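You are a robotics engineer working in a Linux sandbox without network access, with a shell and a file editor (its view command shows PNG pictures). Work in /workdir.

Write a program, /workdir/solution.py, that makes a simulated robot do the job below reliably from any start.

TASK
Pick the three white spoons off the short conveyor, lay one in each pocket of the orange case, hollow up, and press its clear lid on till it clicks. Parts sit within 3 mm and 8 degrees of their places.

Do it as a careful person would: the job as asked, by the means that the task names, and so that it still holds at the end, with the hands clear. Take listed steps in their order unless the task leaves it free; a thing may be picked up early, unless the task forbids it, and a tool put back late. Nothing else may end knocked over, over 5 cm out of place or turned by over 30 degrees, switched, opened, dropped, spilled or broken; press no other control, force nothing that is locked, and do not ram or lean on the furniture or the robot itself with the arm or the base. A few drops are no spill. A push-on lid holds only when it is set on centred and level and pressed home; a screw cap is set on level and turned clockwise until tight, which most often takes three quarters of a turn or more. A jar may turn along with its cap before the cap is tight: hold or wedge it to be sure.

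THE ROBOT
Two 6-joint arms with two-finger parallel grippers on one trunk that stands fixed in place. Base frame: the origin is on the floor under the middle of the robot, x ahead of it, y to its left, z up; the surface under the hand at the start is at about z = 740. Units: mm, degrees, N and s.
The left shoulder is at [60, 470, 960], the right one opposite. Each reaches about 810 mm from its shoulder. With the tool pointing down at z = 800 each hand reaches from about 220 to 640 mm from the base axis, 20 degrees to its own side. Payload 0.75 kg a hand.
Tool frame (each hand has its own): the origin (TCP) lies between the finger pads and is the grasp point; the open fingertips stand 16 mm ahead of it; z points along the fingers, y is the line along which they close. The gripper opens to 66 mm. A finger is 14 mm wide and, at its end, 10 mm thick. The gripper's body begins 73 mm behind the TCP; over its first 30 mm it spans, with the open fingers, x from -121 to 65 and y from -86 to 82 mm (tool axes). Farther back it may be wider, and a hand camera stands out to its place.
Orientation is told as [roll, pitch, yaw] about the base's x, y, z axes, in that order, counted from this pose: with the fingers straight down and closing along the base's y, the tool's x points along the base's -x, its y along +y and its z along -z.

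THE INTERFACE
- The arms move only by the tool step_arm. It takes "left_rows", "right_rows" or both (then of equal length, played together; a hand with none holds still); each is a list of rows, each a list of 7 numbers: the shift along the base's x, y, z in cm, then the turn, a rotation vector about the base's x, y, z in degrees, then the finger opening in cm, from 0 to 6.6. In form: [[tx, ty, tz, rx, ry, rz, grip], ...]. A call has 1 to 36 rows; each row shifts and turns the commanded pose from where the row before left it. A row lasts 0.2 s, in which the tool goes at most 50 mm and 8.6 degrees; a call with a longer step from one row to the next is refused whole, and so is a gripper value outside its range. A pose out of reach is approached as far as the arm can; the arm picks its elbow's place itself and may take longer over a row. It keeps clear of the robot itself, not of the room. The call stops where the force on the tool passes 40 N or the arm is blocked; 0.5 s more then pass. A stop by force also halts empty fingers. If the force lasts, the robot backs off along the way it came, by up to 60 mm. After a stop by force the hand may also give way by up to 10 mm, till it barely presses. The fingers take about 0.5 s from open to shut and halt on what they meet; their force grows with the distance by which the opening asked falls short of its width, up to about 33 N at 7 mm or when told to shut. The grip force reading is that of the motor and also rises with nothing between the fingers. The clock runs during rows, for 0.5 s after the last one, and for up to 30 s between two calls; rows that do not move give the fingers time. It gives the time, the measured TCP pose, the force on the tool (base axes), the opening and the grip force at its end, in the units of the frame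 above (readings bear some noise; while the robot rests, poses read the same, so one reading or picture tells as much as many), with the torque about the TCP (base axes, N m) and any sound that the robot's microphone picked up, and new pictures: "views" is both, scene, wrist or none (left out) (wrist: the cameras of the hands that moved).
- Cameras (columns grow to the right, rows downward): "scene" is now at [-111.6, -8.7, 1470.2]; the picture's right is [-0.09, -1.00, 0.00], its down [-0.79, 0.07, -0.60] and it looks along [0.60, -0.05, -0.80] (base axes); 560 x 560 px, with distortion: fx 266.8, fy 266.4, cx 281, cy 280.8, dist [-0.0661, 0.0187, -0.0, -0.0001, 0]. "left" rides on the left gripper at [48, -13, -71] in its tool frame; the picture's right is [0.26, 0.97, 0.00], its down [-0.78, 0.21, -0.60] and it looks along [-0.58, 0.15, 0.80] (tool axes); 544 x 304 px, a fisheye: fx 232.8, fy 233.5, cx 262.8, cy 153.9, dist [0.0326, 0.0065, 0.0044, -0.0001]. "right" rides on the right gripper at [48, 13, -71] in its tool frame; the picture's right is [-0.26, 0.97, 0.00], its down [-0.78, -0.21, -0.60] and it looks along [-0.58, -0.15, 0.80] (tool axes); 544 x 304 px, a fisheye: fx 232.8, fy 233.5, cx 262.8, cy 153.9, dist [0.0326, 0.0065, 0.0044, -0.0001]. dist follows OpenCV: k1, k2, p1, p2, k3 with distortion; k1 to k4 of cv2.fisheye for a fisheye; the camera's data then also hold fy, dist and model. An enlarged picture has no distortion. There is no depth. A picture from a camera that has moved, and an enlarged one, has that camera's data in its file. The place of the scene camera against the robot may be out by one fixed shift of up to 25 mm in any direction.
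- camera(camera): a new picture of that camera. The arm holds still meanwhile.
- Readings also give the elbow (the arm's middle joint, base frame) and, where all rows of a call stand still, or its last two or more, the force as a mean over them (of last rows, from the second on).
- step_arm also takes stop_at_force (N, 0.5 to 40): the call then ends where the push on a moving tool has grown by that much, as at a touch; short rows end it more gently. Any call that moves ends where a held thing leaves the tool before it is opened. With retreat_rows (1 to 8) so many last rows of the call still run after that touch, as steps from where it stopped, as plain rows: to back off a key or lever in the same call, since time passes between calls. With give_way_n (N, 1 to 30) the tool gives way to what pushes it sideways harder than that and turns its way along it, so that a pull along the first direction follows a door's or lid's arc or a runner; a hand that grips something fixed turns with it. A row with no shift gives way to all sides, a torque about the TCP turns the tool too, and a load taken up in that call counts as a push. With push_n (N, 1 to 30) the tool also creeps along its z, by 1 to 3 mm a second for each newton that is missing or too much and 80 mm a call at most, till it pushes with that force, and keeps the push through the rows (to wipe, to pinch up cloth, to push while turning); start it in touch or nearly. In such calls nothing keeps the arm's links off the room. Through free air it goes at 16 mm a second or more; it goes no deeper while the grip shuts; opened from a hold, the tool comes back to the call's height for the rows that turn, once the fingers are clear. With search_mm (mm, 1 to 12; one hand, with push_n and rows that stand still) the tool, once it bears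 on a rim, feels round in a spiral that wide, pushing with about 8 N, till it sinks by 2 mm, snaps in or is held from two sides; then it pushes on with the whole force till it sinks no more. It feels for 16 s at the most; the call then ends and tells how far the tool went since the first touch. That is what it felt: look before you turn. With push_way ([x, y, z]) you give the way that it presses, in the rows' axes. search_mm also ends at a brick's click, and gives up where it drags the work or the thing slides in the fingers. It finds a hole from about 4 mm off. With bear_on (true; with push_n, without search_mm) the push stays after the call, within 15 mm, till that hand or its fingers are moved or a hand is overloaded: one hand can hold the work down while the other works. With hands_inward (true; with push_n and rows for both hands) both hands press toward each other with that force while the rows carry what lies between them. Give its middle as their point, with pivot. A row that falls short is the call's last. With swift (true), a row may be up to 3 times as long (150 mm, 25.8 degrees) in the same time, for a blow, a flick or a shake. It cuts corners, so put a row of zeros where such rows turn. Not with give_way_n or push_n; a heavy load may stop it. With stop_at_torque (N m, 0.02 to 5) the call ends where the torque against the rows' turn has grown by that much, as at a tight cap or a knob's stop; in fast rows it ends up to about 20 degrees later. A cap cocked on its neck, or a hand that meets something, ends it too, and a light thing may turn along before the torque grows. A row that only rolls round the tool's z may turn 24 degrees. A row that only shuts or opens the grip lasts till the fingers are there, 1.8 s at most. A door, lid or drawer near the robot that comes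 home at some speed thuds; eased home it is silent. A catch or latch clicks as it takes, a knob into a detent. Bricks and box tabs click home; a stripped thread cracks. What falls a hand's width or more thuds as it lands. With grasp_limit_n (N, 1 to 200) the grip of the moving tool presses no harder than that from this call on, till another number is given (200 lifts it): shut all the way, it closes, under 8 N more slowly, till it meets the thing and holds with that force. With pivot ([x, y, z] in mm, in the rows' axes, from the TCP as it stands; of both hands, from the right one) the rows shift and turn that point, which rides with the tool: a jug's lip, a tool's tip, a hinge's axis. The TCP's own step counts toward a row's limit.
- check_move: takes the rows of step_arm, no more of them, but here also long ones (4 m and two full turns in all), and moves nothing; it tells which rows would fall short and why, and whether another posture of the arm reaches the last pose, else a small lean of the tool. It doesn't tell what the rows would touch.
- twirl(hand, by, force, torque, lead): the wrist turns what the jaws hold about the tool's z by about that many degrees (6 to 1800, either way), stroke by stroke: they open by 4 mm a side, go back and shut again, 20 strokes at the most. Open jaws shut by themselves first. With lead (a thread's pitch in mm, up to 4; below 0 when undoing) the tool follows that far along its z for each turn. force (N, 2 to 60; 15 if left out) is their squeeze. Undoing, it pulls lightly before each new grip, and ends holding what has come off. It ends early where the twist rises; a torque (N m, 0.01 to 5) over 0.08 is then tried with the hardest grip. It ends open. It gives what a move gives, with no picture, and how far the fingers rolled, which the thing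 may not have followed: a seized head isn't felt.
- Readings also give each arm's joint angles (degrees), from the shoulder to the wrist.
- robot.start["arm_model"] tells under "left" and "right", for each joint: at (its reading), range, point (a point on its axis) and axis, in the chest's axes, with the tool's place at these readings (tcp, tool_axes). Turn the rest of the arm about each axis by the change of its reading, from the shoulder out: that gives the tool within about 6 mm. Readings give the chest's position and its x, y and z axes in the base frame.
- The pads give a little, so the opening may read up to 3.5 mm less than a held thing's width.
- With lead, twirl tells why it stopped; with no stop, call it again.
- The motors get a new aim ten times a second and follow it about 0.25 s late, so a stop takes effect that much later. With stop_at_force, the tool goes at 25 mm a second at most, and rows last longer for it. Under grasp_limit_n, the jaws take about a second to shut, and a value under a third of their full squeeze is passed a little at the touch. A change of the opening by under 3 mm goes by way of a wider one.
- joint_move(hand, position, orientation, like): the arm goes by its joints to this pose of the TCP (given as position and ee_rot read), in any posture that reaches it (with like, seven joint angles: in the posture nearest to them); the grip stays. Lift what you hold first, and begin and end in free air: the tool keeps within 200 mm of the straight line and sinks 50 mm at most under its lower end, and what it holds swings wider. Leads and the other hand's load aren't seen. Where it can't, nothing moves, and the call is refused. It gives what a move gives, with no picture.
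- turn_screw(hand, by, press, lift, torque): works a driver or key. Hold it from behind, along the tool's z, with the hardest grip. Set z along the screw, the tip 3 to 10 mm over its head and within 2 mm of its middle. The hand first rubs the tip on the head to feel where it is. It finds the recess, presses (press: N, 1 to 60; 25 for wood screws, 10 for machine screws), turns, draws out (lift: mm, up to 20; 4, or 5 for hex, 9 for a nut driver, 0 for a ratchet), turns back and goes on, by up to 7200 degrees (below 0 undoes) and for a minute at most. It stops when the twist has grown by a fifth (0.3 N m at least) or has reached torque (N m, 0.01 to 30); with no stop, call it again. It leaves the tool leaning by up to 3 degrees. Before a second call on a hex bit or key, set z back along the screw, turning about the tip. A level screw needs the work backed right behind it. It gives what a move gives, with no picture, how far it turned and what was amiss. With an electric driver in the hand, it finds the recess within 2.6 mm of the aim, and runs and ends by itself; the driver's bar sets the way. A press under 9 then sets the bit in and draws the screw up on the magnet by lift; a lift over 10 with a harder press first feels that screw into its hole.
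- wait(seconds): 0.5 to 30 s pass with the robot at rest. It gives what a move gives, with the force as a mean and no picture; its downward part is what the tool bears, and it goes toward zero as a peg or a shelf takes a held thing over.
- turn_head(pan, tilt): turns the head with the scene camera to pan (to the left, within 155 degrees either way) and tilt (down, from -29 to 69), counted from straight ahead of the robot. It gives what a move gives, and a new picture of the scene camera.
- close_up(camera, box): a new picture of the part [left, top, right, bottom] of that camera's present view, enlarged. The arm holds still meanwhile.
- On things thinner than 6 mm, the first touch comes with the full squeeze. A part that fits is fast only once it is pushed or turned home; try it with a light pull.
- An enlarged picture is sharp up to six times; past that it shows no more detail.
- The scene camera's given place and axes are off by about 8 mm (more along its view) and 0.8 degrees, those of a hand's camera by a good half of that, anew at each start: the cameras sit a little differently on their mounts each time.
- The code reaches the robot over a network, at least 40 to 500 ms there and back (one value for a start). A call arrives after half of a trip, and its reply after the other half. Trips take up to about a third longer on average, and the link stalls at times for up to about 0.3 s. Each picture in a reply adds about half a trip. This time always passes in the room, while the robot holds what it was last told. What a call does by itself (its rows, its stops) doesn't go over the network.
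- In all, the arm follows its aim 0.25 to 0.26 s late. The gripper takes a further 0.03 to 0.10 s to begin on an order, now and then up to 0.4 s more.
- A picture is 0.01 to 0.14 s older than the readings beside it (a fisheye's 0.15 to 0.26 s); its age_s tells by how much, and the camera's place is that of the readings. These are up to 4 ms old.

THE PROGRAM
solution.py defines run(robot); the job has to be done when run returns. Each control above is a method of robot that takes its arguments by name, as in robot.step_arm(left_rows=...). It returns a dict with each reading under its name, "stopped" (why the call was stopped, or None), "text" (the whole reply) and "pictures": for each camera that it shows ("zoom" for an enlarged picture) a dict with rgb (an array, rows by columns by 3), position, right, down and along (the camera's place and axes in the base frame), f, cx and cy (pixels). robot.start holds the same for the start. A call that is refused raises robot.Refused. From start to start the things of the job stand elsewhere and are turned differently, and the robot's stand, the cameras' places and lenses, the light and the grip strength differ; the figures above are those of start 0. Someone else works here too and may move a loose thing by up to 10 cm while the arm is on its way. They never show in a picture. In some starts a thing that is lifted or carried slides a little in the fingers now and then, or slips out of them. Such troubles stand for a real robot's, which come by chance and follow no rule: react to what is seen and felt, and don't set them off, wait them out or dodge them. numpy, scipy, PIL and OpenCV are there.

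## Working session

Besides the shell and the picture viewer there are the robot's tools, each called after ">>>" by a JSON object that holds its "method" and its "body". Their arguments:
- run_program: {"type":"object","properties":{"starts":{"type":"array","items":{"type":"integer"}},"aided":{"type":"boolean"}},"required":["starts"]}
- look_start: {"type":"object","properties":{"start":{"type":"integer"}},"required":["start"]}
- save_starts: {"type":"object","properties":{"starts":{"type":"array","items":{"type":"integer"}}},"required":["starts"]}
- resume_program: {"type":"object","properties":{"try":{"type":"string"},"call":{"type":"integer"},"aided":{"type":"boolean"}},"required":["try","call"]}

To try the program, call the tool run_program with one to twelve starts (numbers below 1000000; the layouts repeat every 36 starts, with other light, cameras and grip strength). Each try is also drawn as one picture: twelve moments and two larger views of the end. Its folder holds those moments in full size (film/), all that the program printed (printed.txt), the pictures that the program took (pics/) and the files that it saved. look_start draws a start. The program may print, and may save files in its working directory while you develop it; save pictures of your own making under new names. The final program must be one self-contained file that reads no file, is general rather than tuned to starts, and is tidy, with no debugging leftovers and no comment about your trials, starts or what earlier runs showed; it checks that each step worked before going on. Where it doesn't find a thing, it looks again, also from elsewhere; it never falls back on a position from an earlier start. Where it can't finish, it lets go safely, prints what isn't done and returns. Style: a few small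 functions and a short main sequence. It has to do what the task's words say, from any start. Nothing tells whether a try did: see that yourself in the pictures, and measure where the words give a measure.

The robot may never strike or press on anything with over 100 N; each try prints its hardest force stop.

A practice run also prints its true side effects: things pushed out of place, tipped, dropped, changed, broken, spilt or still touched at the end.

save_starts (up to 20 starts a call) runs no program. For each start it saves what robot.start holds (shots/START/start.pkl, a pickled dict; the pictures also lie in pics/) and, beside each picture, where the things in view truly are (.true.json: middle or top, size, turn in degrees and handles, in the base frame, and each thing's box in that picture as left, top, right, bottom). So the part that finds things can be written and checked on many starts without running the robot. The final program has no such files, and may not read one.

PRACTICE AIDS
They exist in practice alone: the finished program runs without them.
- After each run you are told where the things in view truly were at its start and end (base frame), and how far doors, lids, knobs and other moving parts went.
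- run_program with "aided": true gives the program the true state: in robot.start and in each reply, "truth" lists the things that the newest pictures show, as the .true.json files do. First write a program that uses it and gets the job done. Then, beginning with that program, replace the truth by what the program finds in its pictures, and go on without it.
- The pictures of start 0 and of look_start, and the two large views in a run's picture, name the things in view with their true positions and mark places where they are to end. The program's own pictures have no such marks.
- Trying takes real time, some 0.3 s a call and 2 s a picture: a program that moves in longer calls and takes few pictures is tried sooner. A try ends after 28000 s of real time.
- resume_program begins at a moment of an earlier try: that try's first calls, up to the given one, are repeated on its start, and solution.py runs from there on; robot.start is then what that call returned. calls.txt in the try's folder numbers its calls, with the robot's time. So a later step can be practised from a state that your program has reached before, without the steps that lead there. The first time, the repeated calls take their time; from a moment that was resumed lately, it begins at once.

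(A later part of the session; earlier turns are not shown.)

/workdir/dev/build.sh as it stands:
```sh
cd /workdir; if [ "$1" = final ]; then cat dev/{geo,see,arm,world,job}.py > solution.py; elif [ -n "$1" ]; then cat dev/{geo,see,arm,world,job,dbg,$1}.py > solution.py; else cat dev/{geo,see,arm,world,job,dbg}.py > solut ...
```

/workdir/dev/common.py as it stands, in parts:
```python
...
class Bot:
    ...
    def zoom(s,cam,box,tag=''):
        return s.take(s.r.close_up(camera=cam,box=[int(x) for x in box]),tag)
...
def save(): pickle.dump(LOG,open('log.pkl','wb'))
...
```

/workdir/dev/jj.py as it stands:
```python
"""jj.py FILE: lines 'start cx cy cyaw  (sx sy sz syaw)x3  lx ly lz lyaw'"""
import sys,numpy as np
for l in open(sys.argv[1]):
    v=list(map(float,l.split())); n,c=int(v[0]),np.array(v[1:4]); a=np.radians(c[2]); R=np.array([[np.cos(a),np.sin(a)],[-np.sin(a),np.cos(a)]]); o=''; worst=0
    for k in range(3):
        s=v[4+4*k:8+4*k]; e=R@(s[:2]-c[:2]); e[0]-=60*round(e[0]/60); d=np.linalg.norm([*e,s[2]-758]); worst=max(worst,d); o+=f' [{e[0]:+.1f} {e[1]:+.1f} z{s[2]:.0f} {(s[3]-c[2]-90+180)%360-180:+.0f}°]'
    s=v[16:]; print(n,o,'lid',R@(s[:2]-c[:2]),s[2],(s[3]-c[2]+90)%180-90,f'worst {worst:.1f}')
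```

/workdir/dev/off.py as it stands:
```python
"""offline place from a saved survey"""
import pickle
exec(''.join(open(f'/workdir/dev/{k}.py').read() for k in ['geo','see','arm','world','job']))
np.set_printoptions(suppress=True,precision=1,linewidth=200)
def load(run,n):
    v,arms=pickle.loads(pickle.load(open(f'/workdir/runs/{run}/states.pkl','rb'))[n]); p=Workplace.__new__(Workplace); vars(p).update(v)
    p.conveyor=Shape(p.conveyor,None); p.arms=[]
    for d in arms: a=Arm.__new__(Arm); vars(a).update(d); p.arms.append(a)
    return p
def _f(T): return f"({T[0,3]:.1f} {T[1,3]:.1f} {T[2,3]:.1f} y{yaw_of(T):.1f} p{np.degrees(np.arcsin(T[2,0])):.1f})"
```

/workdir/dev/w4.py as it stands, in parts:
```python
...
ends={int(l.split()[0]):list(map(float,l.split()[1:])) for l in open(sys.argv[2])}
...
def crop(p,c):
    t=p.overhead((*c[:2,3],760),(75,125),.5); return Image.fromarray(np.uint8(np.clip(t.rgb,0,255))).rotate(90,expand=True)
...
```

>>> {"method": "run_program", "body": {"starts": [189,191], "aided": true}}

```text
start 189: the program ran to its end; ended at 289 s after 148 calls; force stops 0; side effects: none; picture: runs/072_start189/film.png
truly, at the start (base frame, mm): spoon case middle [352.0, 345.0, 750.0], turned -104.0 degrees; long spoon middle [469.0, 338.0, 814.0], turned -130.0 degrees; long spoon middle [502.0, 96.0, 814.0], turned 163.0 degrees; long spoon middle [484.0, -12.0, 814.0], turned 92.0 degrees; case lid middle [313.0, 2.0, 757.0], turned -90.0 degrees; long scorched spoon middle [500.0, -100.0, 814.0], turned -160.0 degrees; long scorched spoon middle [505.0, 195.0, 814.0], turned 38.0 degrees
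truly, at the end (base frame, mm): spoon case middle [338.0, 350.0, 750.0], turned -98.0 degrees; long spoon middle [347.0, 411.0, 758.0], turned -8.0 degrees; long spoon middle [338.0, 351.0, 758.0], turned -10.0 degrees; long spoon middle [484.0, -12.0, 814.0], turned 92.0 degrees; case lid middle [313.0, 2.0, 757.0], turned -90.0 degrees; long scorched spoon middle [505.0, 195.0, 814.0], turned 38.0 degrees; door lever middle [672.0, 761.0, 1021.0], turned to -0.0 degrees (shut 0.0, open 40.0)
truly, parts that move: door lever turns from 0 (shut) to 40 (open) degrees: -0 at the start, -0 to -0 on the way, -0 at the end
Done: un 0 setbacks

start 191: the program ran to its end; ended at 336 s after 165 calls; force stops 0; side effects: none; picture: runs/072_start191/film.png
truly, at the start (base frame, mm): spoon case middle [342.0, 88.0, 750.0], turned -84.0 degrees; long spoon middle [472.0, 222.0, 814.0], turned -85.0 degrees; long spoon middle [454.0, 10.0, 814.0], turned 108.0 degrees; long spoon middle [484.0, -104.0, 814.0], turned -85.0 degrees; case lid middle [375.0, -136.0, 757.0], turned -112.0 degrees; long scorched spoon middle [505.0, 95.0, 814.0], turned 38.0 degrees; long scorched spoon middle [500.0, -200.0, 814.0], turned -160.0 degrees
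truly, at the end (base frame, mm): spoon case middle [341.0, 87.0, 750.0], turned -83.0 degrees; long spoon middle [334.0, 145.0, 758.0], turned 8.0 degrees; long spoon middle [341.0, 86.0, 758.0], turned 6.0 degrees; long spoon middle [484.0, -104.0, 814.0], turned -85.0 degrees; case lid middle [375.0, -136.0, 757.0], turned -112.0 degrees; long scorched spoon middle [505.0, 95.0, 814.0], turned 38.0 degrees; long scorched spoon middle [500.0, -200.0, 814.0], turned -160.0 degrees
Not done 2 setbacks
```

```bash
cd /workdir; cp dev/v68/solution.py solution.py; for n in 189 191; do echo == $n; sed -n '/REHEARSED/,$p' runs/072_start$n/dbg.txt | grep -v "settle\|spoon case\|held" | cut -c1-240 | head -30; done
```

```text
== 189
    REHEARSED 95 (-2, 12, -18)
survey 100 211.6 case (337.0 341.9 740.0 y-98.9 r0.2 p0.1) lid (306.8 2.1 740.0 y89.1 r-0.0 p0.0) [(348, 414, 757, -24), (472, -14, 810, 92)] set() true [347.0, 408.0, 758.0] y-8.0 t4 tilts [((347.0, 408.0, 758.0), 4), ((347.0, 420.0, 766.0
plan 100 spoon left cost -0.8 from (348.4 414.1 756.8 y-24.4 r0.0 p0.0) lean -0 roll 0 to (337.0 341.9 754.0 y-8.9 r-0.1 p0.2) 0
    102 long spoon (347.1 413.0 758.4 y-26.7 r0.0 p0.0) d [-1.2 -1.1  1.6 -2.3] 0.76 true [347.0, 408.0, 758.0] y-8.0 t4
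    104 long spoon (346.9 413.2 760.1 y-26.5 r-1.1 p1.8) d [-0.3  0.2  1.8  0.2] 0.89 true [347.0, 408.0, 758.0] y-8.0 t4
    gripped 106 32.7 7.0
    seated 120 True [-0.  -0.1  0.1  0.8  0.6 -1.6] 0.92 137 (array([ 0.,  0., -2.]), 758.0, 0)
survey 125 250.6 case (337.0 343.1 740.1 y-99.0 r0.2 p0.1) lid (306.8 2.1 740.0 y89.2 r-0.0 p0.0) [(472, -14, 810, 92), (345, 402, 757, -5)] {1} true [348.0, 412.0, 758.0] y-6.0 t1 tilts [((348.0, 412.0, 758.0), 1)]
plan 125 spoon left cost -1.2 from (344.6 402.3 756.9 y-4.6 r0.0 p0.0) lean -0 roll 0 to (346.3 402.4 753.9 y-9.0 r-0.1 p0.2) 0
    127 long spoon (346.9 405.1 755.9 y-6.3 r0.0 p0.0) d [ 2.3  2.9 -1.  -1.7] 0.89 true [348.0, 412.0, 758.0] y-6.0 t1
    129 long spoon (347.6 405.6 754.3 y-6.3 r0.3 p-1.4) d [ 0.7  0.5 -1.6 -0. ] 0.89 true [348.0, 412.0, 758.0] y-6.0 t1
    gripped 132 32.7 7.9
    seated 143 True [0.2 0.8 0.1 0.1 0.6 0.1] 0.92 137 (array([ 0.4,  1.7, -0. ]), 758.0, 0)
survey 148 287.8 case (337.0 343.8 740.1 y-99.0 r0.2 p0.1) lid (306.7 2.1 740.0 y89.2 r-0.0 p0.0) [(472, -14, 810, 92)] {0, 1} tilts []
Done: unstacked
== 191
    REHEARSED 97 (1, -9, 13)
survey 102 209.3 case (346.4 89.1 740.1 y-83.8 r0.1 p-0.1) lid (380.0 -131.3 740.0 y68.2 r-0.0 p-0.0) [(343, 137, 757, 18), (484, -99, 810, -87)] set() true [336.0, 136.0, 766.0] y18.0 t5 tilts [((335.0, 147.0, 758.0), 5), ((336.0, 136.0, 7
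plan 102 spoon left cost -0.2 from (343.1 137.2 756.8 y18.1 r0.0 p0.0) lean 10 roll 0 to (346.4 89.1 754.1 y6.2 r0.1 p0.1) 0
    104 long spoon (340.8 136.1 758.1 y17.4 r0.0 p0.0) d [-2.3 -1.2  1.3 -0.7] 0.66 true [336.0, 136.0, 766.0] y18.0 t5
    106 long spoon (341.0 136.5 759.5 y17.5 r-0.1 p-0.3) d [0.2 0.5 1.4 0.1] 0.76 true [336.0, 136.0, 766.0] y18.0 t5
    gripped 108 31.0 9.1
    seated 118 True [-0.3 -0.8  0.  -0.6 -0.4 -0.5] 0.79 133 (array([-0.1, -1. ,  0. ]), 758.0, 0)
survey 123 252.8 case (346.8 87.9 740.1 y-83.8 r0.1 p-0.0) lid (379.8 -131.4 740.0 y69.6 r-0.0 p-0.0) [(484, -99, 810, -87), (338, 141, 757, 0)] {1} true [335.0, 142.0, 759.0] y-1.0 t5 tilts [((335.0, 142.0, 759.0), 5)]
plan 123 spoon left cost -0.5 from (337.9 140.7 756.9 y-0.3 r0.0 p0.0) lean -0 roll 0 to (340.3 147.5 754.1 y6.2 r0.0 p0.1) 0
    126 long spoon (340.1 142.2 756.1 y-0.8 r0.0 p0.0) d [ 2.2  1.5 -0.7 -0.5] 0.72 true [335.0, 142.0, 759.0] y-1.0 t5
    128 long spoon (340.2 142.0 754.6 y-1.1 r-4.3 p1.3) d [ 0.  -0.2 -1.5 -0.3] 0.81 true [335.0, 142.0, 759.0] y-1.0 t5
    gripped 130 32.5 7.4
    seated 140 False [-0.6 -3.   0.4 -0.5 -0.7 -3.2] 0.75 138 (array([-0.1, -3.6, -4. ]), 758.0, 0)
Starting the step again: the spoon has not gone down into its pocket
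survey 146 301.6 case (346.1 88.1 740.1 y-83.4 r0.1 p-0.0) lid (379.9 -131.3 740.0 y68.4 r-0.0 p-0.0) [(484, -99, 810, -87), (336, 143, 757, 4)] {1} true [334.0, 143.0, 758.0] y3.0 t0 tilts []
plan 146 spoon left cost -0.3 from (336.2 142.7 756.9 y4.4 r0.0 p0.0) lean -0 roll 0 to (339.1 147.7 754.1 y6.6 r0.0 p0.1) 0
    148 long spoon (338.1 143.3 755.8 y3.8 r0.0 p0.0) d [ 1.9  0.6 -1.  -0.6] 0.73 true [334.0, 143.0, 758.0] y3.0 t0
    150 long spoon (338.8 143.9 754.3 y3.8 r-0.0 p-1.3) d [ 0.7  0.6 -1.5  0. ] 0.74 true [334.0, 143.0, 758.0] y3.0 t0
    gripped 152 33.0 8.3
    seated 165 True [ 0.3 -1.2 -0.1  1.4  0.6  0.7] 0.89 134 (array([ 0.1, -1.6,  1. ]), 758.0, 0)
Not done: cut
```

```bash
cd /workdir; bash dev/build.sh final; mkdir -p dev/v73; cp solution.py dev/{geo,see,arm,world,job}.py dev/v73/; awk 'length>120' solution.py | wc -l; grep -n "open(\|pickle\|truth" solution.py; diff dev/v68/solution.py solution.py
```

```text
1159 solution.py
0
19c19
< TABLE, BELT, PLATFORM, TRAVEL = 740, 810, 840, 872
---
> TABLE, BELT, PLATFORM, TRAVEL, SPOON_HEIGHT = 740, 810, 840, 872, 8
604a605,617
>     def spoon_hidden(self):
>         return len(self.filled) + len(self.spoons) < 3
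> 
>     def stacked_spoons(self):
>         """Spoons seen clearly askew over a filled pocket: they have fallen on the spoon that lies in it."""
>         found = []
>         for pocket in (self.case @ POCKETS[k] for k in self.filled):
>             pose, score = best_of(seen for *seen, shape in self.sightings
>                                   if shape is SPOON and distance(seen[0], pocket) < 31)
>             if score > .55 and (abs(gap(np.eye(4), inv(pocket) @ pose))[[1, 5]] > (6, 8)).any():
>                 found.append(lying(pose, pocket[2, 3] + SPOON_HEIGHT))
>         return [pose for pose in found if self.failures_at(pose) < 3]
> 
632a646,647
>             if self.spoon_hidden():
>                 self.spoons += self.stacked_spoons()
1051c1066
<     """The pockets that no spoon but this one lies in or on."""
---
>     """The pockets that no other spoon lies in or on; while one is hidden, it may lie under this one."""
1054c1069,1070
<             if k not in place.filled and all(distance(pocket, other) > 42 for other in others)]
---
>             if k not in place.filled and all(distance(pocket, other) > 42 for other in others)
>             and not (place.spoon_hidden() and distance(pocket, spoon) < 25)]
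```

>>> {"method": "run_program", "body": {"starts": [195,196,197,198,199], "aided": false}}

```text
start 195: the program ran to its end; ended at 603 s after 254 calls; force stops 0; side effects: none; picture: runs/073_start195/film.png
truly, at the start (base frame, mm): spoon case middle [335.0, 67.0, 750.0], turned -89.0 degrees; long spoon middle [482.0, 186.0, 814.0], turned -4.0 degrees; long spoon middle [487.0, -23.0, 814.0], turned 164.0 degrees; long spoon middle [508.0, -115.0, 814.0], turned 94.0 degrees; case lid middle [334.0, -166.0, 757.0], turned 90.0 degrees; long scorched spoon middle [500.0, -200.0, 814.0], turned -160.0 degrees; long scorched spoon middle [505.0, 95.0, 814.0], turned 38.0 degrees
truly, at the end (base frame, mm): spoon case middle [332.0, 73.0, 750.0], turned -90.0 degrees; long spoon middle [332.0, 74.0, 758.0], turned 0.0 degrees; long spoon middle [331.0, 132.0, 758.0], turned 1.0 degrees; long spoon middle [332.0, 12.0, 758.0], turned 0.0 degrees; case lid middle [332.0, 73.0, 771.0], turned 90.0 degrees; door lever middle [672.0, 661.0, 1021.0], turned to -0.0 degrees (shut 0.0, open 40.0); long scorched spoon middle [500.0, -200.0, 814.0], turned -160.0 degrees
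truly, parts that move: door lever turns from 0 (shut) to 40 (open) degrees: -0 at the start, -0 to -0 on the way, -0 at the end
Starting the step again: a thing is no longer where it was
Starting the step again: something holds the fingers up
Starting the step again: the fingers missed the spoon
Starting the step again: the spoon has not gone down into its pocket
Done: the three white spoons are in the case and its lid has clicked on.

start 196: the program ran to its end; ended at 371 s after 157 calls; force stops 0; side effects: none; picture: runs/073_start196/film.png
truly, at the start (base frame, mm): spoon case middle [352.0, 81.0, 750.0], turned -91.0 degrees; long spoon middle [502.0, 139.0, 814.0], turned -26.0 degrees; long spoon middle [512.0, -65.0, 814.0], turned -53.0 degrees; long spoon middle [522.0, -170.0, 814.0], turned 38.0 degrees; case lid middle [357.0, -156.0, 757.0], turned -112.0 degrees; long scorched spoon middle [505.0, 45.0, 814.0], turned 38.0 degrees; long scorched spoon middle [500.0, -250.0, 814.0], turned -160.0 degrees
truly, at the end (base frame, mm): spoon case middle [350.0, 85.0, 750.0], turned -91.0 degrees; long spoon middle [350.0, 146.0, 758.0], turned -1.0 degrees; long spoon middle [351.0, 84.0, 758.0], turned -1.0 degrees; long spoon middle [350.0, 24.0, 758.0], turned 0.0 degrees; case lid middle [350.0, 85.0, 771.0], turned -91.0 degrees; long scorched spoon middle [500.0, -250.0, 814.0], turned -160.0 degrees; door lever middle [672.0, 612.0, 1021.0], turned to -0.0 degrees (shut 0.0, open 40.0)
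truly, parts that move: door lever turns from 0 (shut) to 40 (open) degrees: -0 at the start, -0 to -0 on the way, -0 at the end
Done: the three white spoons are in the case and its lid has clicked on.

start 197: the program ran to its end; ended at 538 s after 241 calls; force stops 0; side effects: none; picture: runs/073_start197/film.png
truly, at the start (base frame, mm): spoon case middle [376.0, 184.0, 750.0], turned -89.0 degrees; long spoon middle [579.0, 283.0, 814.0], turned -153.0 degrees; long spoon middle [555.0, 16.0, 814.0], turned 163.0 degrees; long spoon middle [525.0, -69.0, 814.0], turned 54.0 degrees; case lid middle [419.0, -64.0, 757.0], turned -98.0 degrees; long scorched spoon middle [555.0, 145.0, 814.0], turned 38.0 degrees; long scorched spoon middle [550.0, -150.0, 814.0], turned -160.0 degrees
truly, at the end (base frame, mm): spoon case middle [370.0, 189.0, 750.0], turned -89.0 degrees; long spoon middle [369.0, 248.0, 758.0], turned 1.0 degrees; long spoon middle [370.0, 129.0, 758.0], turned 1.0 degrees; long spoon middle [370.0, 189.0, 758.0], turned 1.0 degrees; case lid middle [370.0, 189.0, 771.0], turned -89.0 degrees; door lever middle [722.0, 712.0, 1021.0], turned to -0.0 degrees (shut 0.0, open 40.0)
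truly, parts that move: door lever turns from 0 (shut) to 40 (open) degrees: -0 at the start, -0 to -0 on the way, -0 at the end
Starting the step again: the spoon has not gone down into its pocket
Done: the three white spoons are in the case and its lid has clicked on.

start 198: the program ran to its end; ended at 562 s after 267 calls; force stops 0; side effects: none; picture: runs/073_start198/film.png
truly, at the start (base frame, mm): spoon case middle [401.0, 23.0, 750.0], turned -79.0 degrees; long spoon middle [541.0, 143.0, 814.0], turned 172.0 degrees; long spoon middle [545.0, -42.0, 814.0], turned -72.0 degrees; long spoon middle [556.0, -132.0, 814.0], turned 149.0 degrees; case lid middle [371.0, -226.0, 757.0], turned -92.0 degrees; long scorched spoon middle [550.0, -250.0, 814.0], turned -160.0 degrees; long scorched spoon middle [555.0, 45.0, 814.0], turned 38.0 degrees
truly, at the end (base frame, mm): spoon case middle [391.0, 24.0, 750.0], turned -82.0 degrees; long spoon middle [383.0, 82.0, 758.0], turned 7.0 degrees; long spoon middle [391.0, 23.0, 758.0], turned 7.0 degrees; long spoon middle [400.0, -35.0, 758.0], turned 8.0 degrees; case lid middle [391.0, 24.0, 771.0], turned -82.0 degrees; long scorched spoon middle [550.0, -250.0, 814.0], turned -160.0 degrees; door lever middle [722.0, 612.0, 1021.0], turned to -0.0 degrees (shut 0.0, open 40.0)
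truly, parts that move: door lever turns from 0 (shut) to 40 (open) degrees: -0 at the start, -0 to -0 on the way, -0 at the end
Starting the step again: stopped in row 7 (right hand): the held thing left the tool; the commanded pose is now the measured one
Starting the step again: a thing is no longer where it was
Starting the step again: stopped in row 1 (right hand): the held thing left the tool; the commanded pose is now the measured one
Done: the three white spoons are in the case and its lid has clicked on.

start 199: the program ran to its end; ended at 383 s after 193 calls; force stops 0; side effects: none; picture: runs/073_start199/film.png
truly, at the start (base frame, mm): spoon case middle [332.0, 89.0, 750.0], turned -78.0 degrees; long spoon middle [512.0, 189.0, 814.0], turned -93.0 degrees; long spoon middle [486.0, 1.0, 814.0], turned 140.0 degrees; long spoon middle [491.0, -96.0, 814.0], turned -69.0 degrees; case lid middle [327.0, -130.0, 757.0], turned 90.0 degrees; long scorched spoon middle [500.0, -200.0, 814.0], turned -160.0 degrees; long scorched spoon middle [505.0, 95.0, 814.0], turned 38.0 degrees
truly, at the end (base frame, mm): spoon case middle [330.0, 93.0, 750.0], turned -78.0 degrees; long spoon middle [317.0, 152.0, 758.0], turned 12.0 degrees; long spoon middle [343.0, 34.0, 758.0], turned 12.0 degrees; long spoon middle [331.0, 92.0, 758.0], turned 12.0 degrees; case lid middle [330.0, 93.0, 771.0], turned 102.0 degrees; door lever middle [672.0, 661.0, 1021.0], turned to -0.0 degrees (shut 0.0, open 40.0); long scorched spoon middle [500.0, -200.0, 814.0], turned -160.0 degrees
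truly, parts that move: door lever turns from 0 (shut) to 40 (open) degrees: -0 at the start, -0 to -0 on the way, -0 at the end
Starting the step again: the spoon has not gone down into its pocket
Done: the three white spoons are in the case and its lid has clicked on.
```

>>> {"method": "run_program", "body": {"starts": [200,201,202,203,204], "aided": false}}

```text
start 200: the program ran to its end; ended at 570 s after 265 calls; force stops 3, the hardest at 41 N; side effects: trial reject0 was pushed out of place; picture: runs/074_start200/film.png
truly, at the start (base frame, mm): spoon case middle [323.0, 188.0, 750.0], turned 90.0 degrees; long spoon middle [501.0, 220.0, 814.0], turned 97.0 degrees; long spoon middle [495.0, -16.0, 814.0], turned 160.0 degrees; long spoon middle [482.0, -100.0, 814.0], turned -65.0 degrees; case lid middle [350.0, -210.0, 757.0], turned 108.0 degrees; long scorched spoon middle [505.0, 95.0, 814.0], turned 38.0 degrees; long scorched spoon middle [500.0, -200.0, 814.0], turned -160.0 degrees
truly, at the end (base frame, mm): spoon case middle [323.0, 188.0, 750.0], turned 90.0 degrees; long spoon middle [501.0, 220.0, 814.0], turned 97.0 degrees; long spoon middle [323.0, 248.0, 758.0], turned -180.0 degrees; long spoon middle [480.0, -101.0, 814.0], turned -68.0 degrees; case lid middle [350.0, -210.0, 757.0], turned 108.0 degrees; door lever middle [672.0, 661.0, 1021.0], turned to -0.0 degrees (shut 0.0, open 40.0); long scorched spoon middle [391.0, 217.0, 744.0], turned -103.0 degrees; long scorched spoon middle [500.0, -200.0, 814.0], turned -160.0 degrees
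truly, parts that move: door lever turns from 0 (shut) to 40 (open) degrees: -0 at the start, -0 to -0 on the way, -0 at the end
Starting the step again: a thing is no longer where it was
Starting the step again: a thing is no longer where it was
Starting the step again: a thing does not look as expected
Starting the step again: stopped in row 20 (left hand): the force on the tool passed its limit at 41 N (the readings are from after the stop); the commanded pose is now the measured one
Starting the step again: stopped in row 6 (left hand): the force on the tool passed its limit at 40 N (the readings are from after the stop); the commanded pose is now the measured one
Starting the step again: stopped in row 6 (left hand): the force on the tool passed its limit at 40 N (the readings are from after the stop); the commanded pose is now the measured one
Starting the step again: stopped in row 7 (left hand): the held thing left the tool; the commanded pose is now the measured one
Starting the step again: the fingers missed the spoon
Starting the step again: the spoon has not gone down into its pocket
Starting the step again: something holds the fingers up
Starting the step again: something holds the fingers up
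Starting the step again: something holds the fingers up
Starting the step again: something holds the fingers up
Starting the step again: something holds the fingers up
Starting the step again: something holds the fingers up
Starting the step again: a thing is no longer where it was
Starting the step again: a thing is no longer where it was
Starting the step again: something holds the fingers up
Starting the step again: something holds the fingers up
Not done: 1 of 3 spoons are in their pockets, and the lid is not pressed on.

start 201: the program ran to its end; ended at 404 s after 180 calls; force stops 0; side effects: none; picture: runs/074_start201/film.png
truly, at the start (base frame, mm): spoon case middle [411.0, 73.0, 750.0], turned -92.0 degrees; long spoon middle [542.0, 193.0, 814.0], turned 46.0 degrees; long spoon middle [547.0, -66.0, 814.0], turned 95.0 degrees; long spoon middle [542.0, -167.0, 814.0], turned 49.0 degrees; case lid middle [394.0, -161.0, 757.0], turned -82.0 degrees; long scorched spoon middle [550.0, -250.0, 814.0], turned -160.0 degrees; long scorched spoon middle [555.0, 45.0, 814.0], turned 38.0 degrees
truly, at the end (base frame, mm): spoon case middle [408.0, 80.0, 750.0], turned -92.0 degrees; long spoon middle [410.0, 140.0, 758.0], turned -2.0 degrees; long spoon middle [408.0, 81.0, 758.0], turned -1.0 degrees; long spoon middle [406.0, 19.0, 758.0], turned -2.0 degrees; case lid middle [408.0, 80.0, 771.0], turned -92.0 degrees; long scorched spoon middle [550.0, -250.0, 814.0], turned -160.0 degrees; door lever middle [722.0, 611.0, 1021.0], turned to -0.0 degrees (shut 0.0, open 40.0)
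truly, parts that move: door lever turns from 0 (shut) to 40 (open) degrees: -0 at the start, -0 to -0 on the way, -0 at the end
Done: the three white spoons are in the case and its lid has clicked on.

start 202: the program ran to its end; ended at 372 s after 190 calls; force stops 0; side effects: none; picture: runs/074_start202/film.png
truly, at the start (base frame, mm): spoon case middle [315.0, 69.0, 750.0], turned -94.0 degrees; long spoon middle [436.0, 198.0, 814.0], turned -32.0 degrees; long spoon middle [447.0, -9.0, 814.0], turned -15.0 degrees; long spoon middle [452.0, -86.0, 814.0], turned -80.0 degrees; case lid middle [282.0, -164.0, 757.0], turned -100.0 degrees; long scorched spoon middle [455.0, 95.0, 814.0], turned 38.0 degrees; long scorched spoon middle [450.0, -200.0, 814.0], turned -160.0 degrees
truly, at the end (base frame, mm): spoon case middle [300.0, 79.0, 750.0], turned -90.0 degrees; long spoon middle [300.0, 141.0, 758.0], turned 0.0 degrees; long spoon middle [300.0, 77.0, 758.0], turned 0.0 degrees; long spoon middle [300.0, 19.0, 758.0], turned 0.0 degrees; case lid middle [300.0, 79.0, 771.0], turned -90.0 degrees; door lever middle [622.0, 661.0, 1021.0], turned to -0.0 degrees (shut 0.0, open 40.0); long scorched spoon middle [450.0, -200.0, 814.0], turned -160.0 degrees
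truly, parts that move: door lever turns from 0 (shut) to 40 (open) degrees: -0 at the start, -0 to -0 on the way, -0 at the end
Starting the step again: the spoon has not gone down into its pocket
Done: the three white spoons are in the case and its lid has clicked on.

start 203: the program ran to its end; ended at 546 s after 217 calls; force stops 0; side effects: none; picture: runs/074_start203/film.png
truly, at the start (base frame, mm): spoon case middle [349.0, 217.0, 750.0], turned -90.0 degrees; long spoon middle [497.0, 314.0, 814.0], turned -8.0 degrees; long spoon middle [545.0, 83.0, 814.0], turned 34.0 degrees; long spoon middle [501.0, -10.0, 814.0], turned 25.0 degrees; case lid middle [339.0, -45.0, 757.0], turned -113.0 degrees; long scorched spoon middle [505.0, 195.0, 814.0], turned 38.0 degrees; wipe tray middle [380.0, -995.0, 757.0], turned -90.0 degrees
truly, at the end (base frame, mm): spoon case middle [345.0, 221.0, 750.0], turned -90.0 degrees; long spoon middle [344.0, 281.0, 758.0], turned 0.0 degrees; long spoon middle [344.0, 160.0, 758.0], turned 1.0 degrees; long spoon middle [345.0, 220.0, 758.0], turned 0.0 degrees; case lid middle [345.0, 221.0, 771.0], turned -90.0 degrees; long scorched spoon middle [505.0, 195.0, 814.0], turned 38.0 degrees; door lever middle [672.0, 762.0, 1021.0], turned to -0.0 degrees (shut 0.0, open 40.0)
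truly, parts that move: door lever turns from 0 (shut) to 40 (open) degrees: -0 at the start, -0 to -0 on the way, -0 at the end
Starting the step again: stopped in row 30 (right hand): the held thing left the tool; the commanded pose is now the measured one
Starting the step again: the fingers missed the upturned spoon
Done: the three white spoons are in the case and its lid has clicked on.

start 204: the program ran to its end; ended at 498 s after 205 calls; force stops 0; side effects: none; picture: runs/074_start204/film.png
truly, at the start (base frame, mm): spoon case middle [396.0, 161.0, 750.0], turned -81.0 degrees; long spoon middle [556.0, 227.0, 814.0], turned 158.0 degrees; long spoon middle [527.0, 11.0, 814.0], turned 169.0 degrees; long spoon middle [543.0, -115.0, 814.0], turned 93.0 degrees; case lid middle [405.0, -101.0, 757.0], turned -106.0 degrees; long scorched spoon middle [550.0, -200.0, 814.0], turned -160.0 degrees; long scorched spoon middle [555.0, 95.0, 814.0], turned 38.0 degrees
truly, at the end (base frame, mm): spoon case middle [391.0, 164.0, 750.0], turned -81.0 degrees; long spoon middle [381.0, 223.0, 758.0], turned 9.0 degrees; long spoon middle [401.0, 103.0, 758.0], turned 10.0 degrees; long spoon middle [390.0, 164.0, 758.0], turned 9.0 degrees; case lid middle [391.0, 164.0, 771.0], turned -81.0 degrees; long scorched spoon middle [550.0, -200.0, 814.0], turned -160.0 degrees; door lever middle [722.0, 661.0, 1021.0], turned to -0.0 degrees (shut 0.0, open 40.0)
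truly, parts that move: door lever turns from 0 (shut) to 40 (open) degrees: -0 at the start, -0 to -0 on the way, -0 at the end
Done: the three white spoons are in the case and its lid has clicked on.
```

```bash
cd /workdir; cmp solution.py dev/v73/solution.py && echo same; cat > /tmp/r73.txt <<E
195 332 73 -90 332 74 758 0 331 132 758 1 332 12 758 0 332 73 771 90
196 350 85 -91 350 146 758 -1 351 84 758 -1 350 24 758 0 350 85 771 -91
197 370 189 -89 369 248 758 1 370 129 758 1 370 189 758 1 370 189 771 -89
198 391 24 -82 383 82 758 7 391 23 758 7 400 -35 758 8 391 24 771 -82
199 330 93 -78 317 152 758 12 343 34 758 12 331 92 758 12 330 93 771 102
E
cat > /tmp/r74.txt <<E
201 408 80 -92 410 140 758 -2 408 81 758 -1 406 19 758 -2 408 80 771 -92
202 300 79 -90 300 141 758 0 300 77 758 0 300 19 758 0 300 79 771 -90
203 345 221 -90 344 281 758 0 344 160 758 1 345 220 758 0 345 221 771 -90
204 391 164 -81 381 223 758 9 401 103 758 10 390 164 758 9 391 164 771 -81
E
python3 dev/jj.py /tmp/r73.txt; python3 dev/jj.py /tmp/r74.txt; cd dev; python3 w4.py 073 /tmp/r73.txt; cp /tmp/ends.png /tmp/e73.png; python3 w4.py 074 /tmp/r74.txt; python3 - <<'E'
from PIL import Image
import glob
a,b=Image.open('/tmp/e73.png'),Image.open('/tmp/ends.png')
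W=Image.new('RGB',(2500,600))
for i in range(5): W.paste(a.crop((i%4*500,i//4*600+300,i%4*500+500,i//4*600+600)),(i*500,0))
for i in range(4): W.paste(b.crop((i*500,300,i*500+500,600)),(i*500,300))
W.resize((2000,480)).save('/tmp/e.png')
fs=sorted(glob.glob('../runs/074_start200/pics/*zoom.png'))[16:64]
W=Image.new('RGB',(2000,1500))
from PIL import ImageDraw
for i,f in enumerate(fs):
    t=Image.open(f).resize((250,250)); ImageDraw.Draw(t).text((3,3),f[-12:-9],fill='red'); W.paste(t,(i%8*250,i//8*250))
W.save('/tmp/s200.png')
E
```

```text
same
195  [-1.0 +0.0 z758 +0°] [+1.0 -1.0 z758 +1°] [+1.0 -0.0 z758 +0°] lid [0. 0.] 771.0 0.0 worst 1.4
196  [-1.0 -1.1 z758 +0°] [+1.0 +1.0 z758 +0°] [+1.0 +1.1 z758 +1°] lid [0. 0.] 771.0 0.0 worst 1.5
197  [+1.0 +0.0 z758 +0°] [-0.0 -1.0 z758 +0°] [+0.0 +0.0 z758 +0°] lid [0. 0.] 771.0 0.0 worst 1.0
198  [+1.5 +0.1 z758 -1°] [+1.0 -0.1 z758 -1°] [-0.3 +0.7 z758 +0°] lid [0. 0.] 771.0 0.0 worst 1.5
199  [-0.4 -0.4 z758 +0°] [+0.4 +0.4 z758 +0°] [+1.2 +0.8 z758 +0°] lid [0. 0.] 771.0 0.0 worst 1.4
201  [-0.0 -0.1 z758 +0°] [-1.0 -0.0 z758 +1°] [+1.0 +0.1 z758 +0°] lid [0. 0.] 771.0 0.0 worst 1.0
202  [-2.0 +0.0 z758 +0°] [+2.0 -0.0 z758 +0°] [+0.0 -0.0 z758 +0°] lid [0. 0.] 771.0 0.0 worst 2.0
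203  [+0.0 -1.0 z758 +0°] [+1.0 -1.0 z758 +1°] [+1.0 -0.0 z758 +0°] lid [0. 0.] 771.0 0.0 worst 1.4
204  [+0.2 -0.6 z758 +0°] [+1.8 +0.3 z758 +1°] [-0.2 -1.0 z758 +0°] lid [0. 0.] 771.0 0.0 worst 1.8
```

View /tmp/e.png

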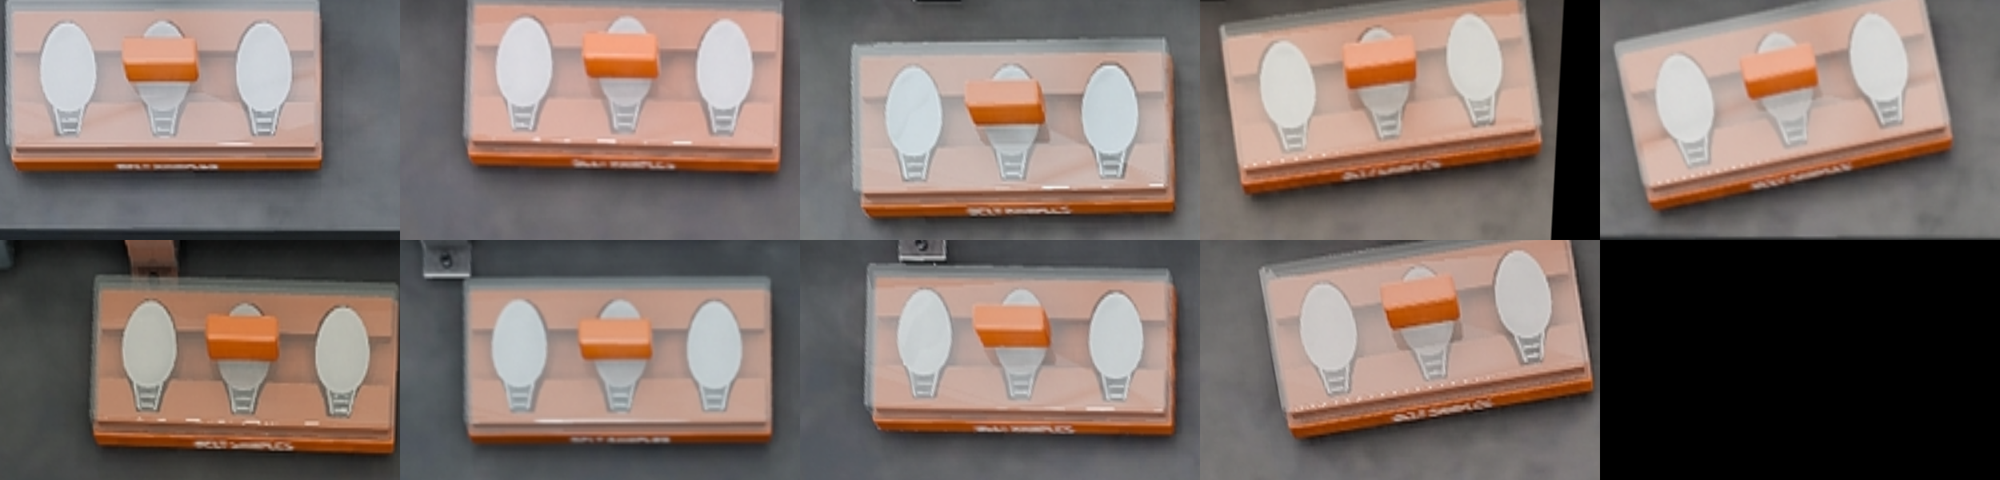

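View /tmp/s200.png

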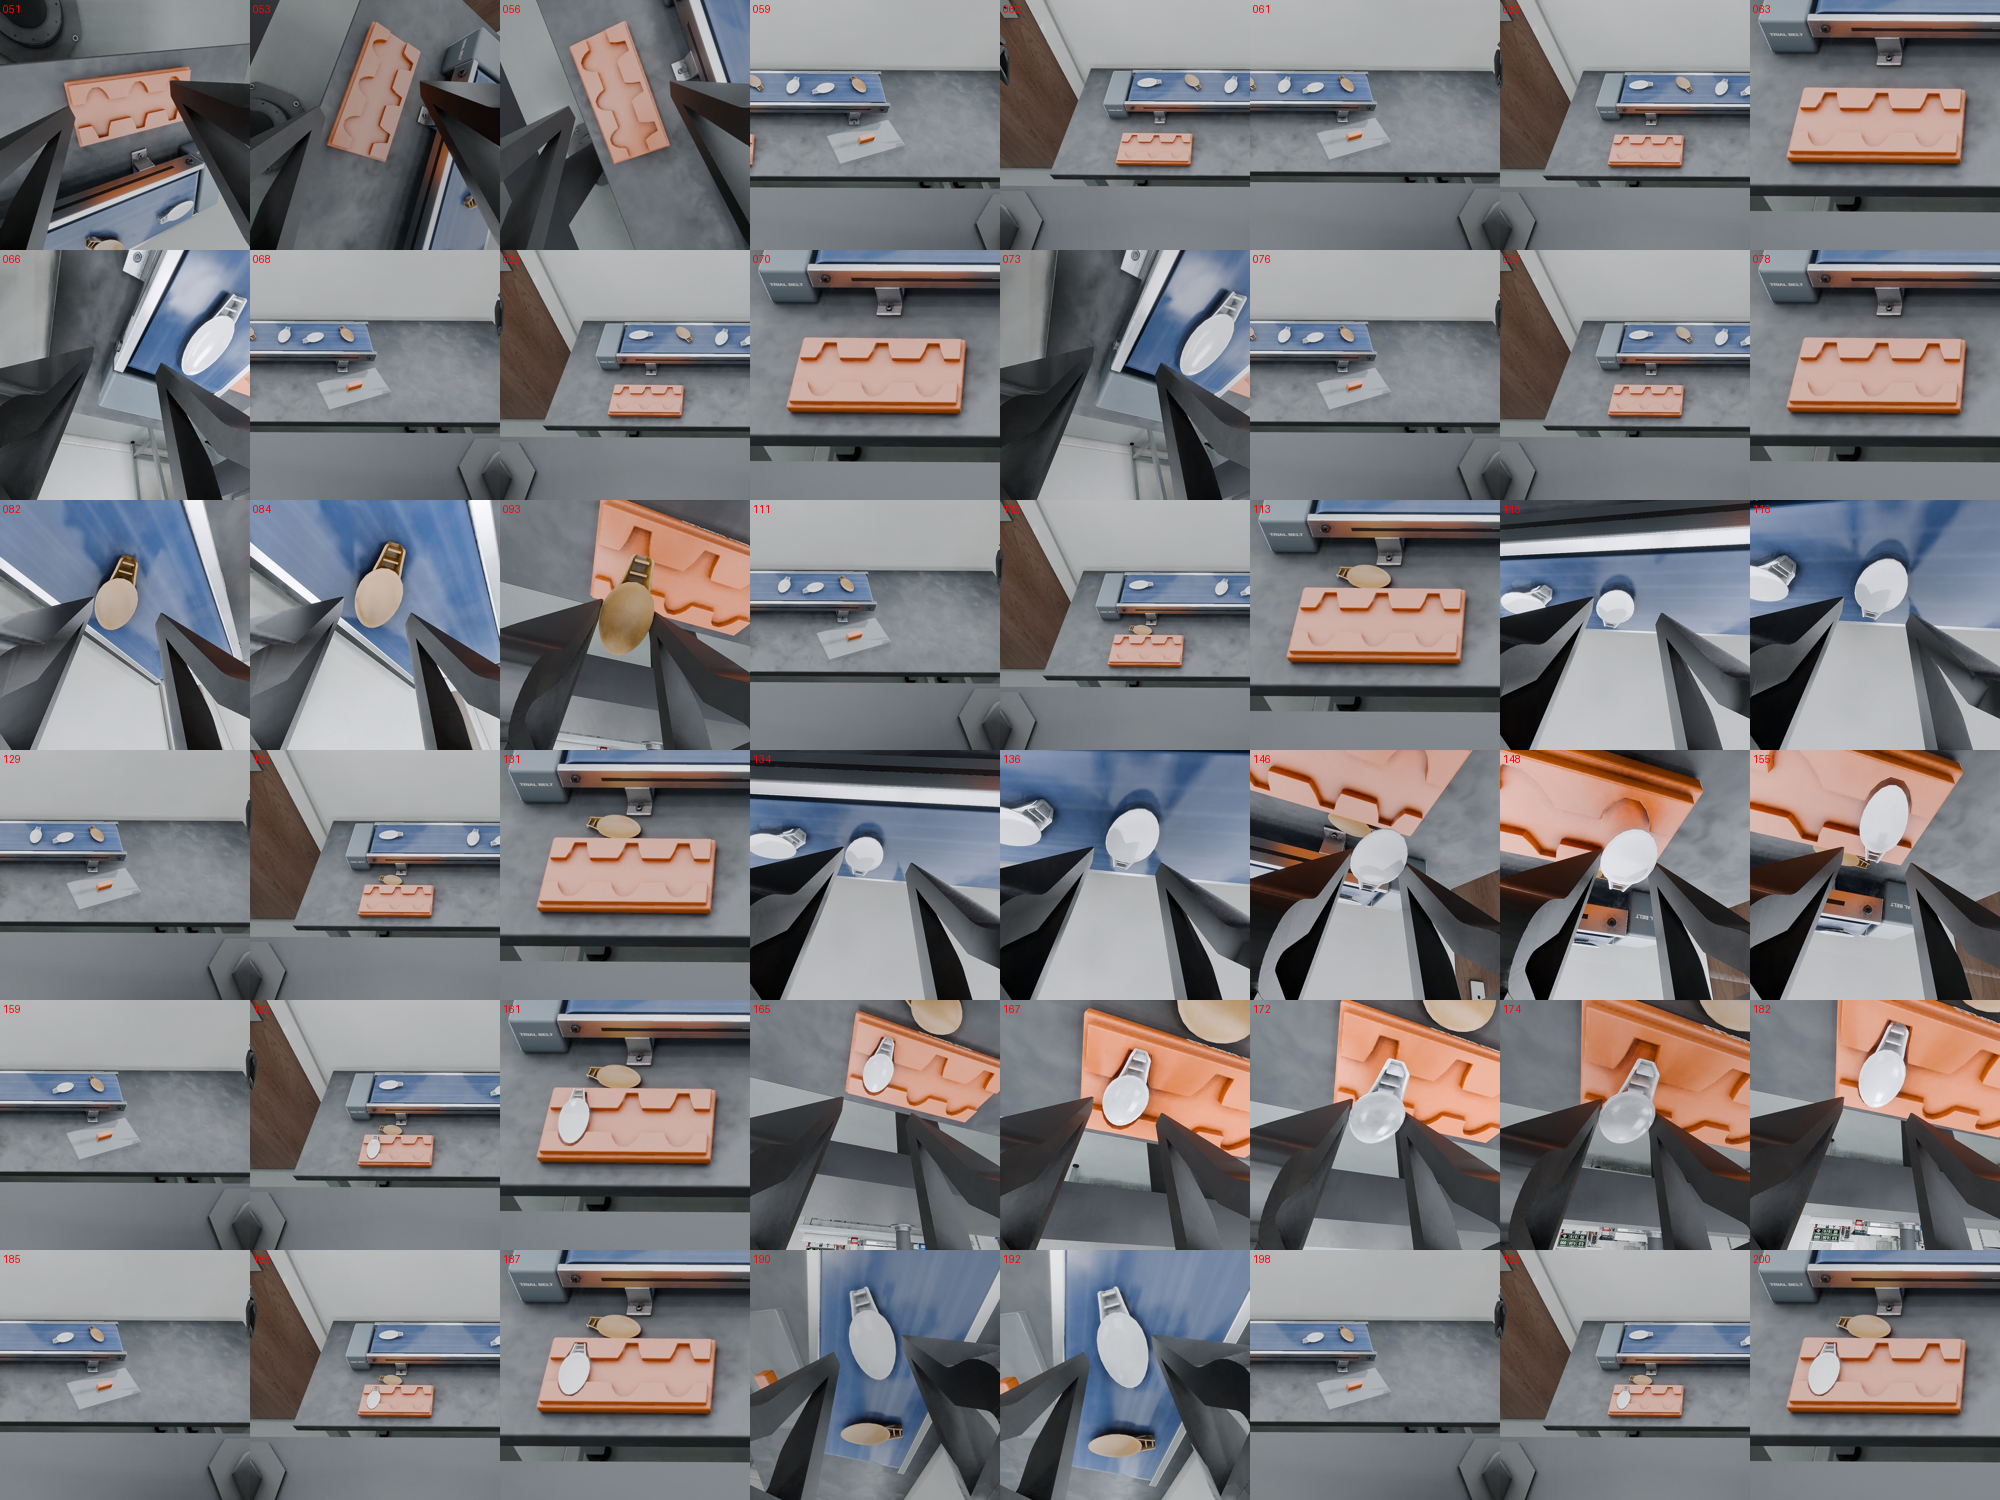

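View /workdir/runs/074_start200/film.png

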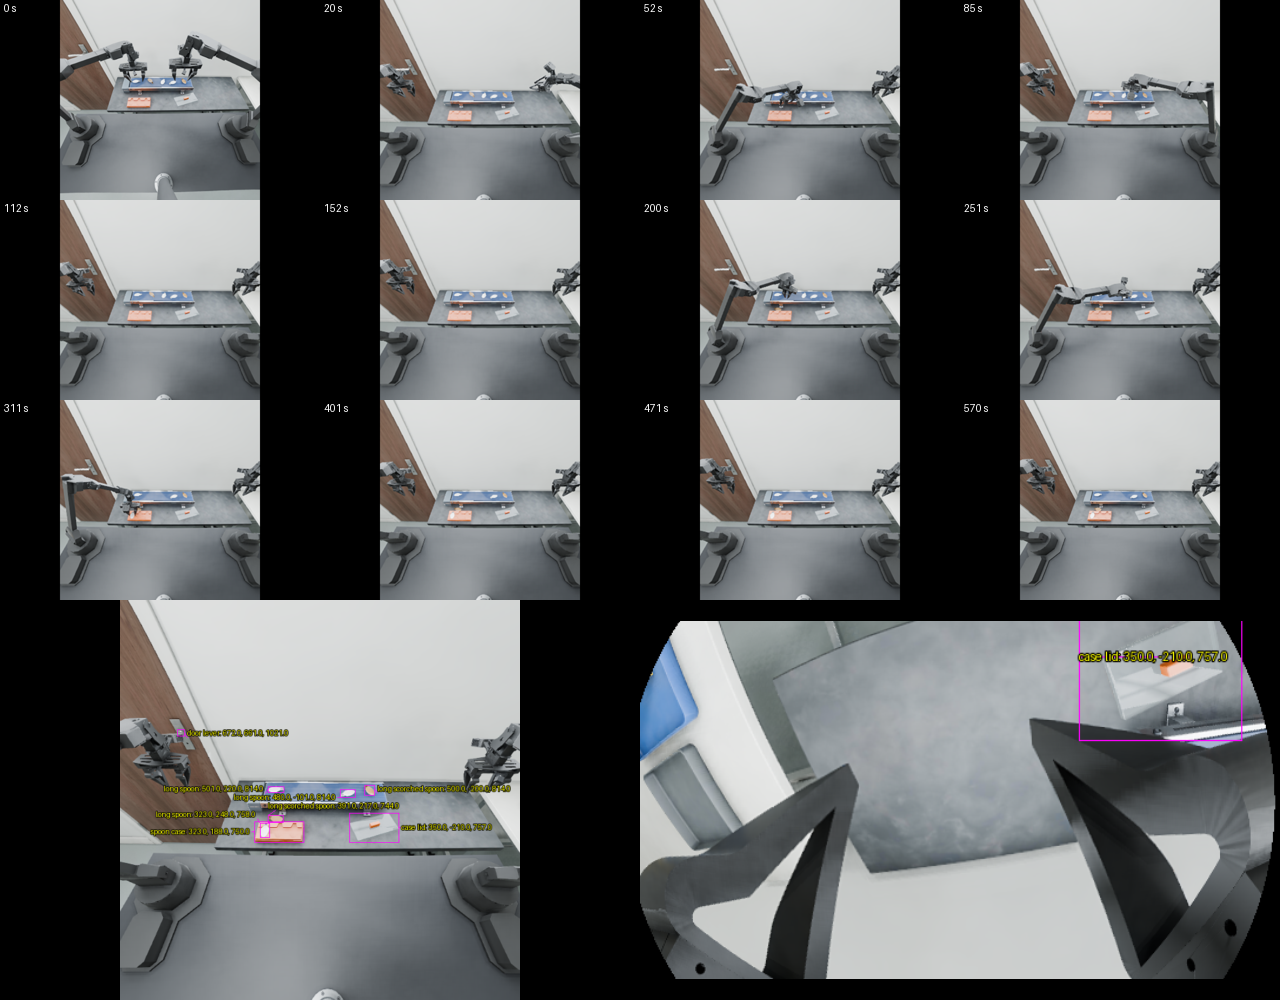

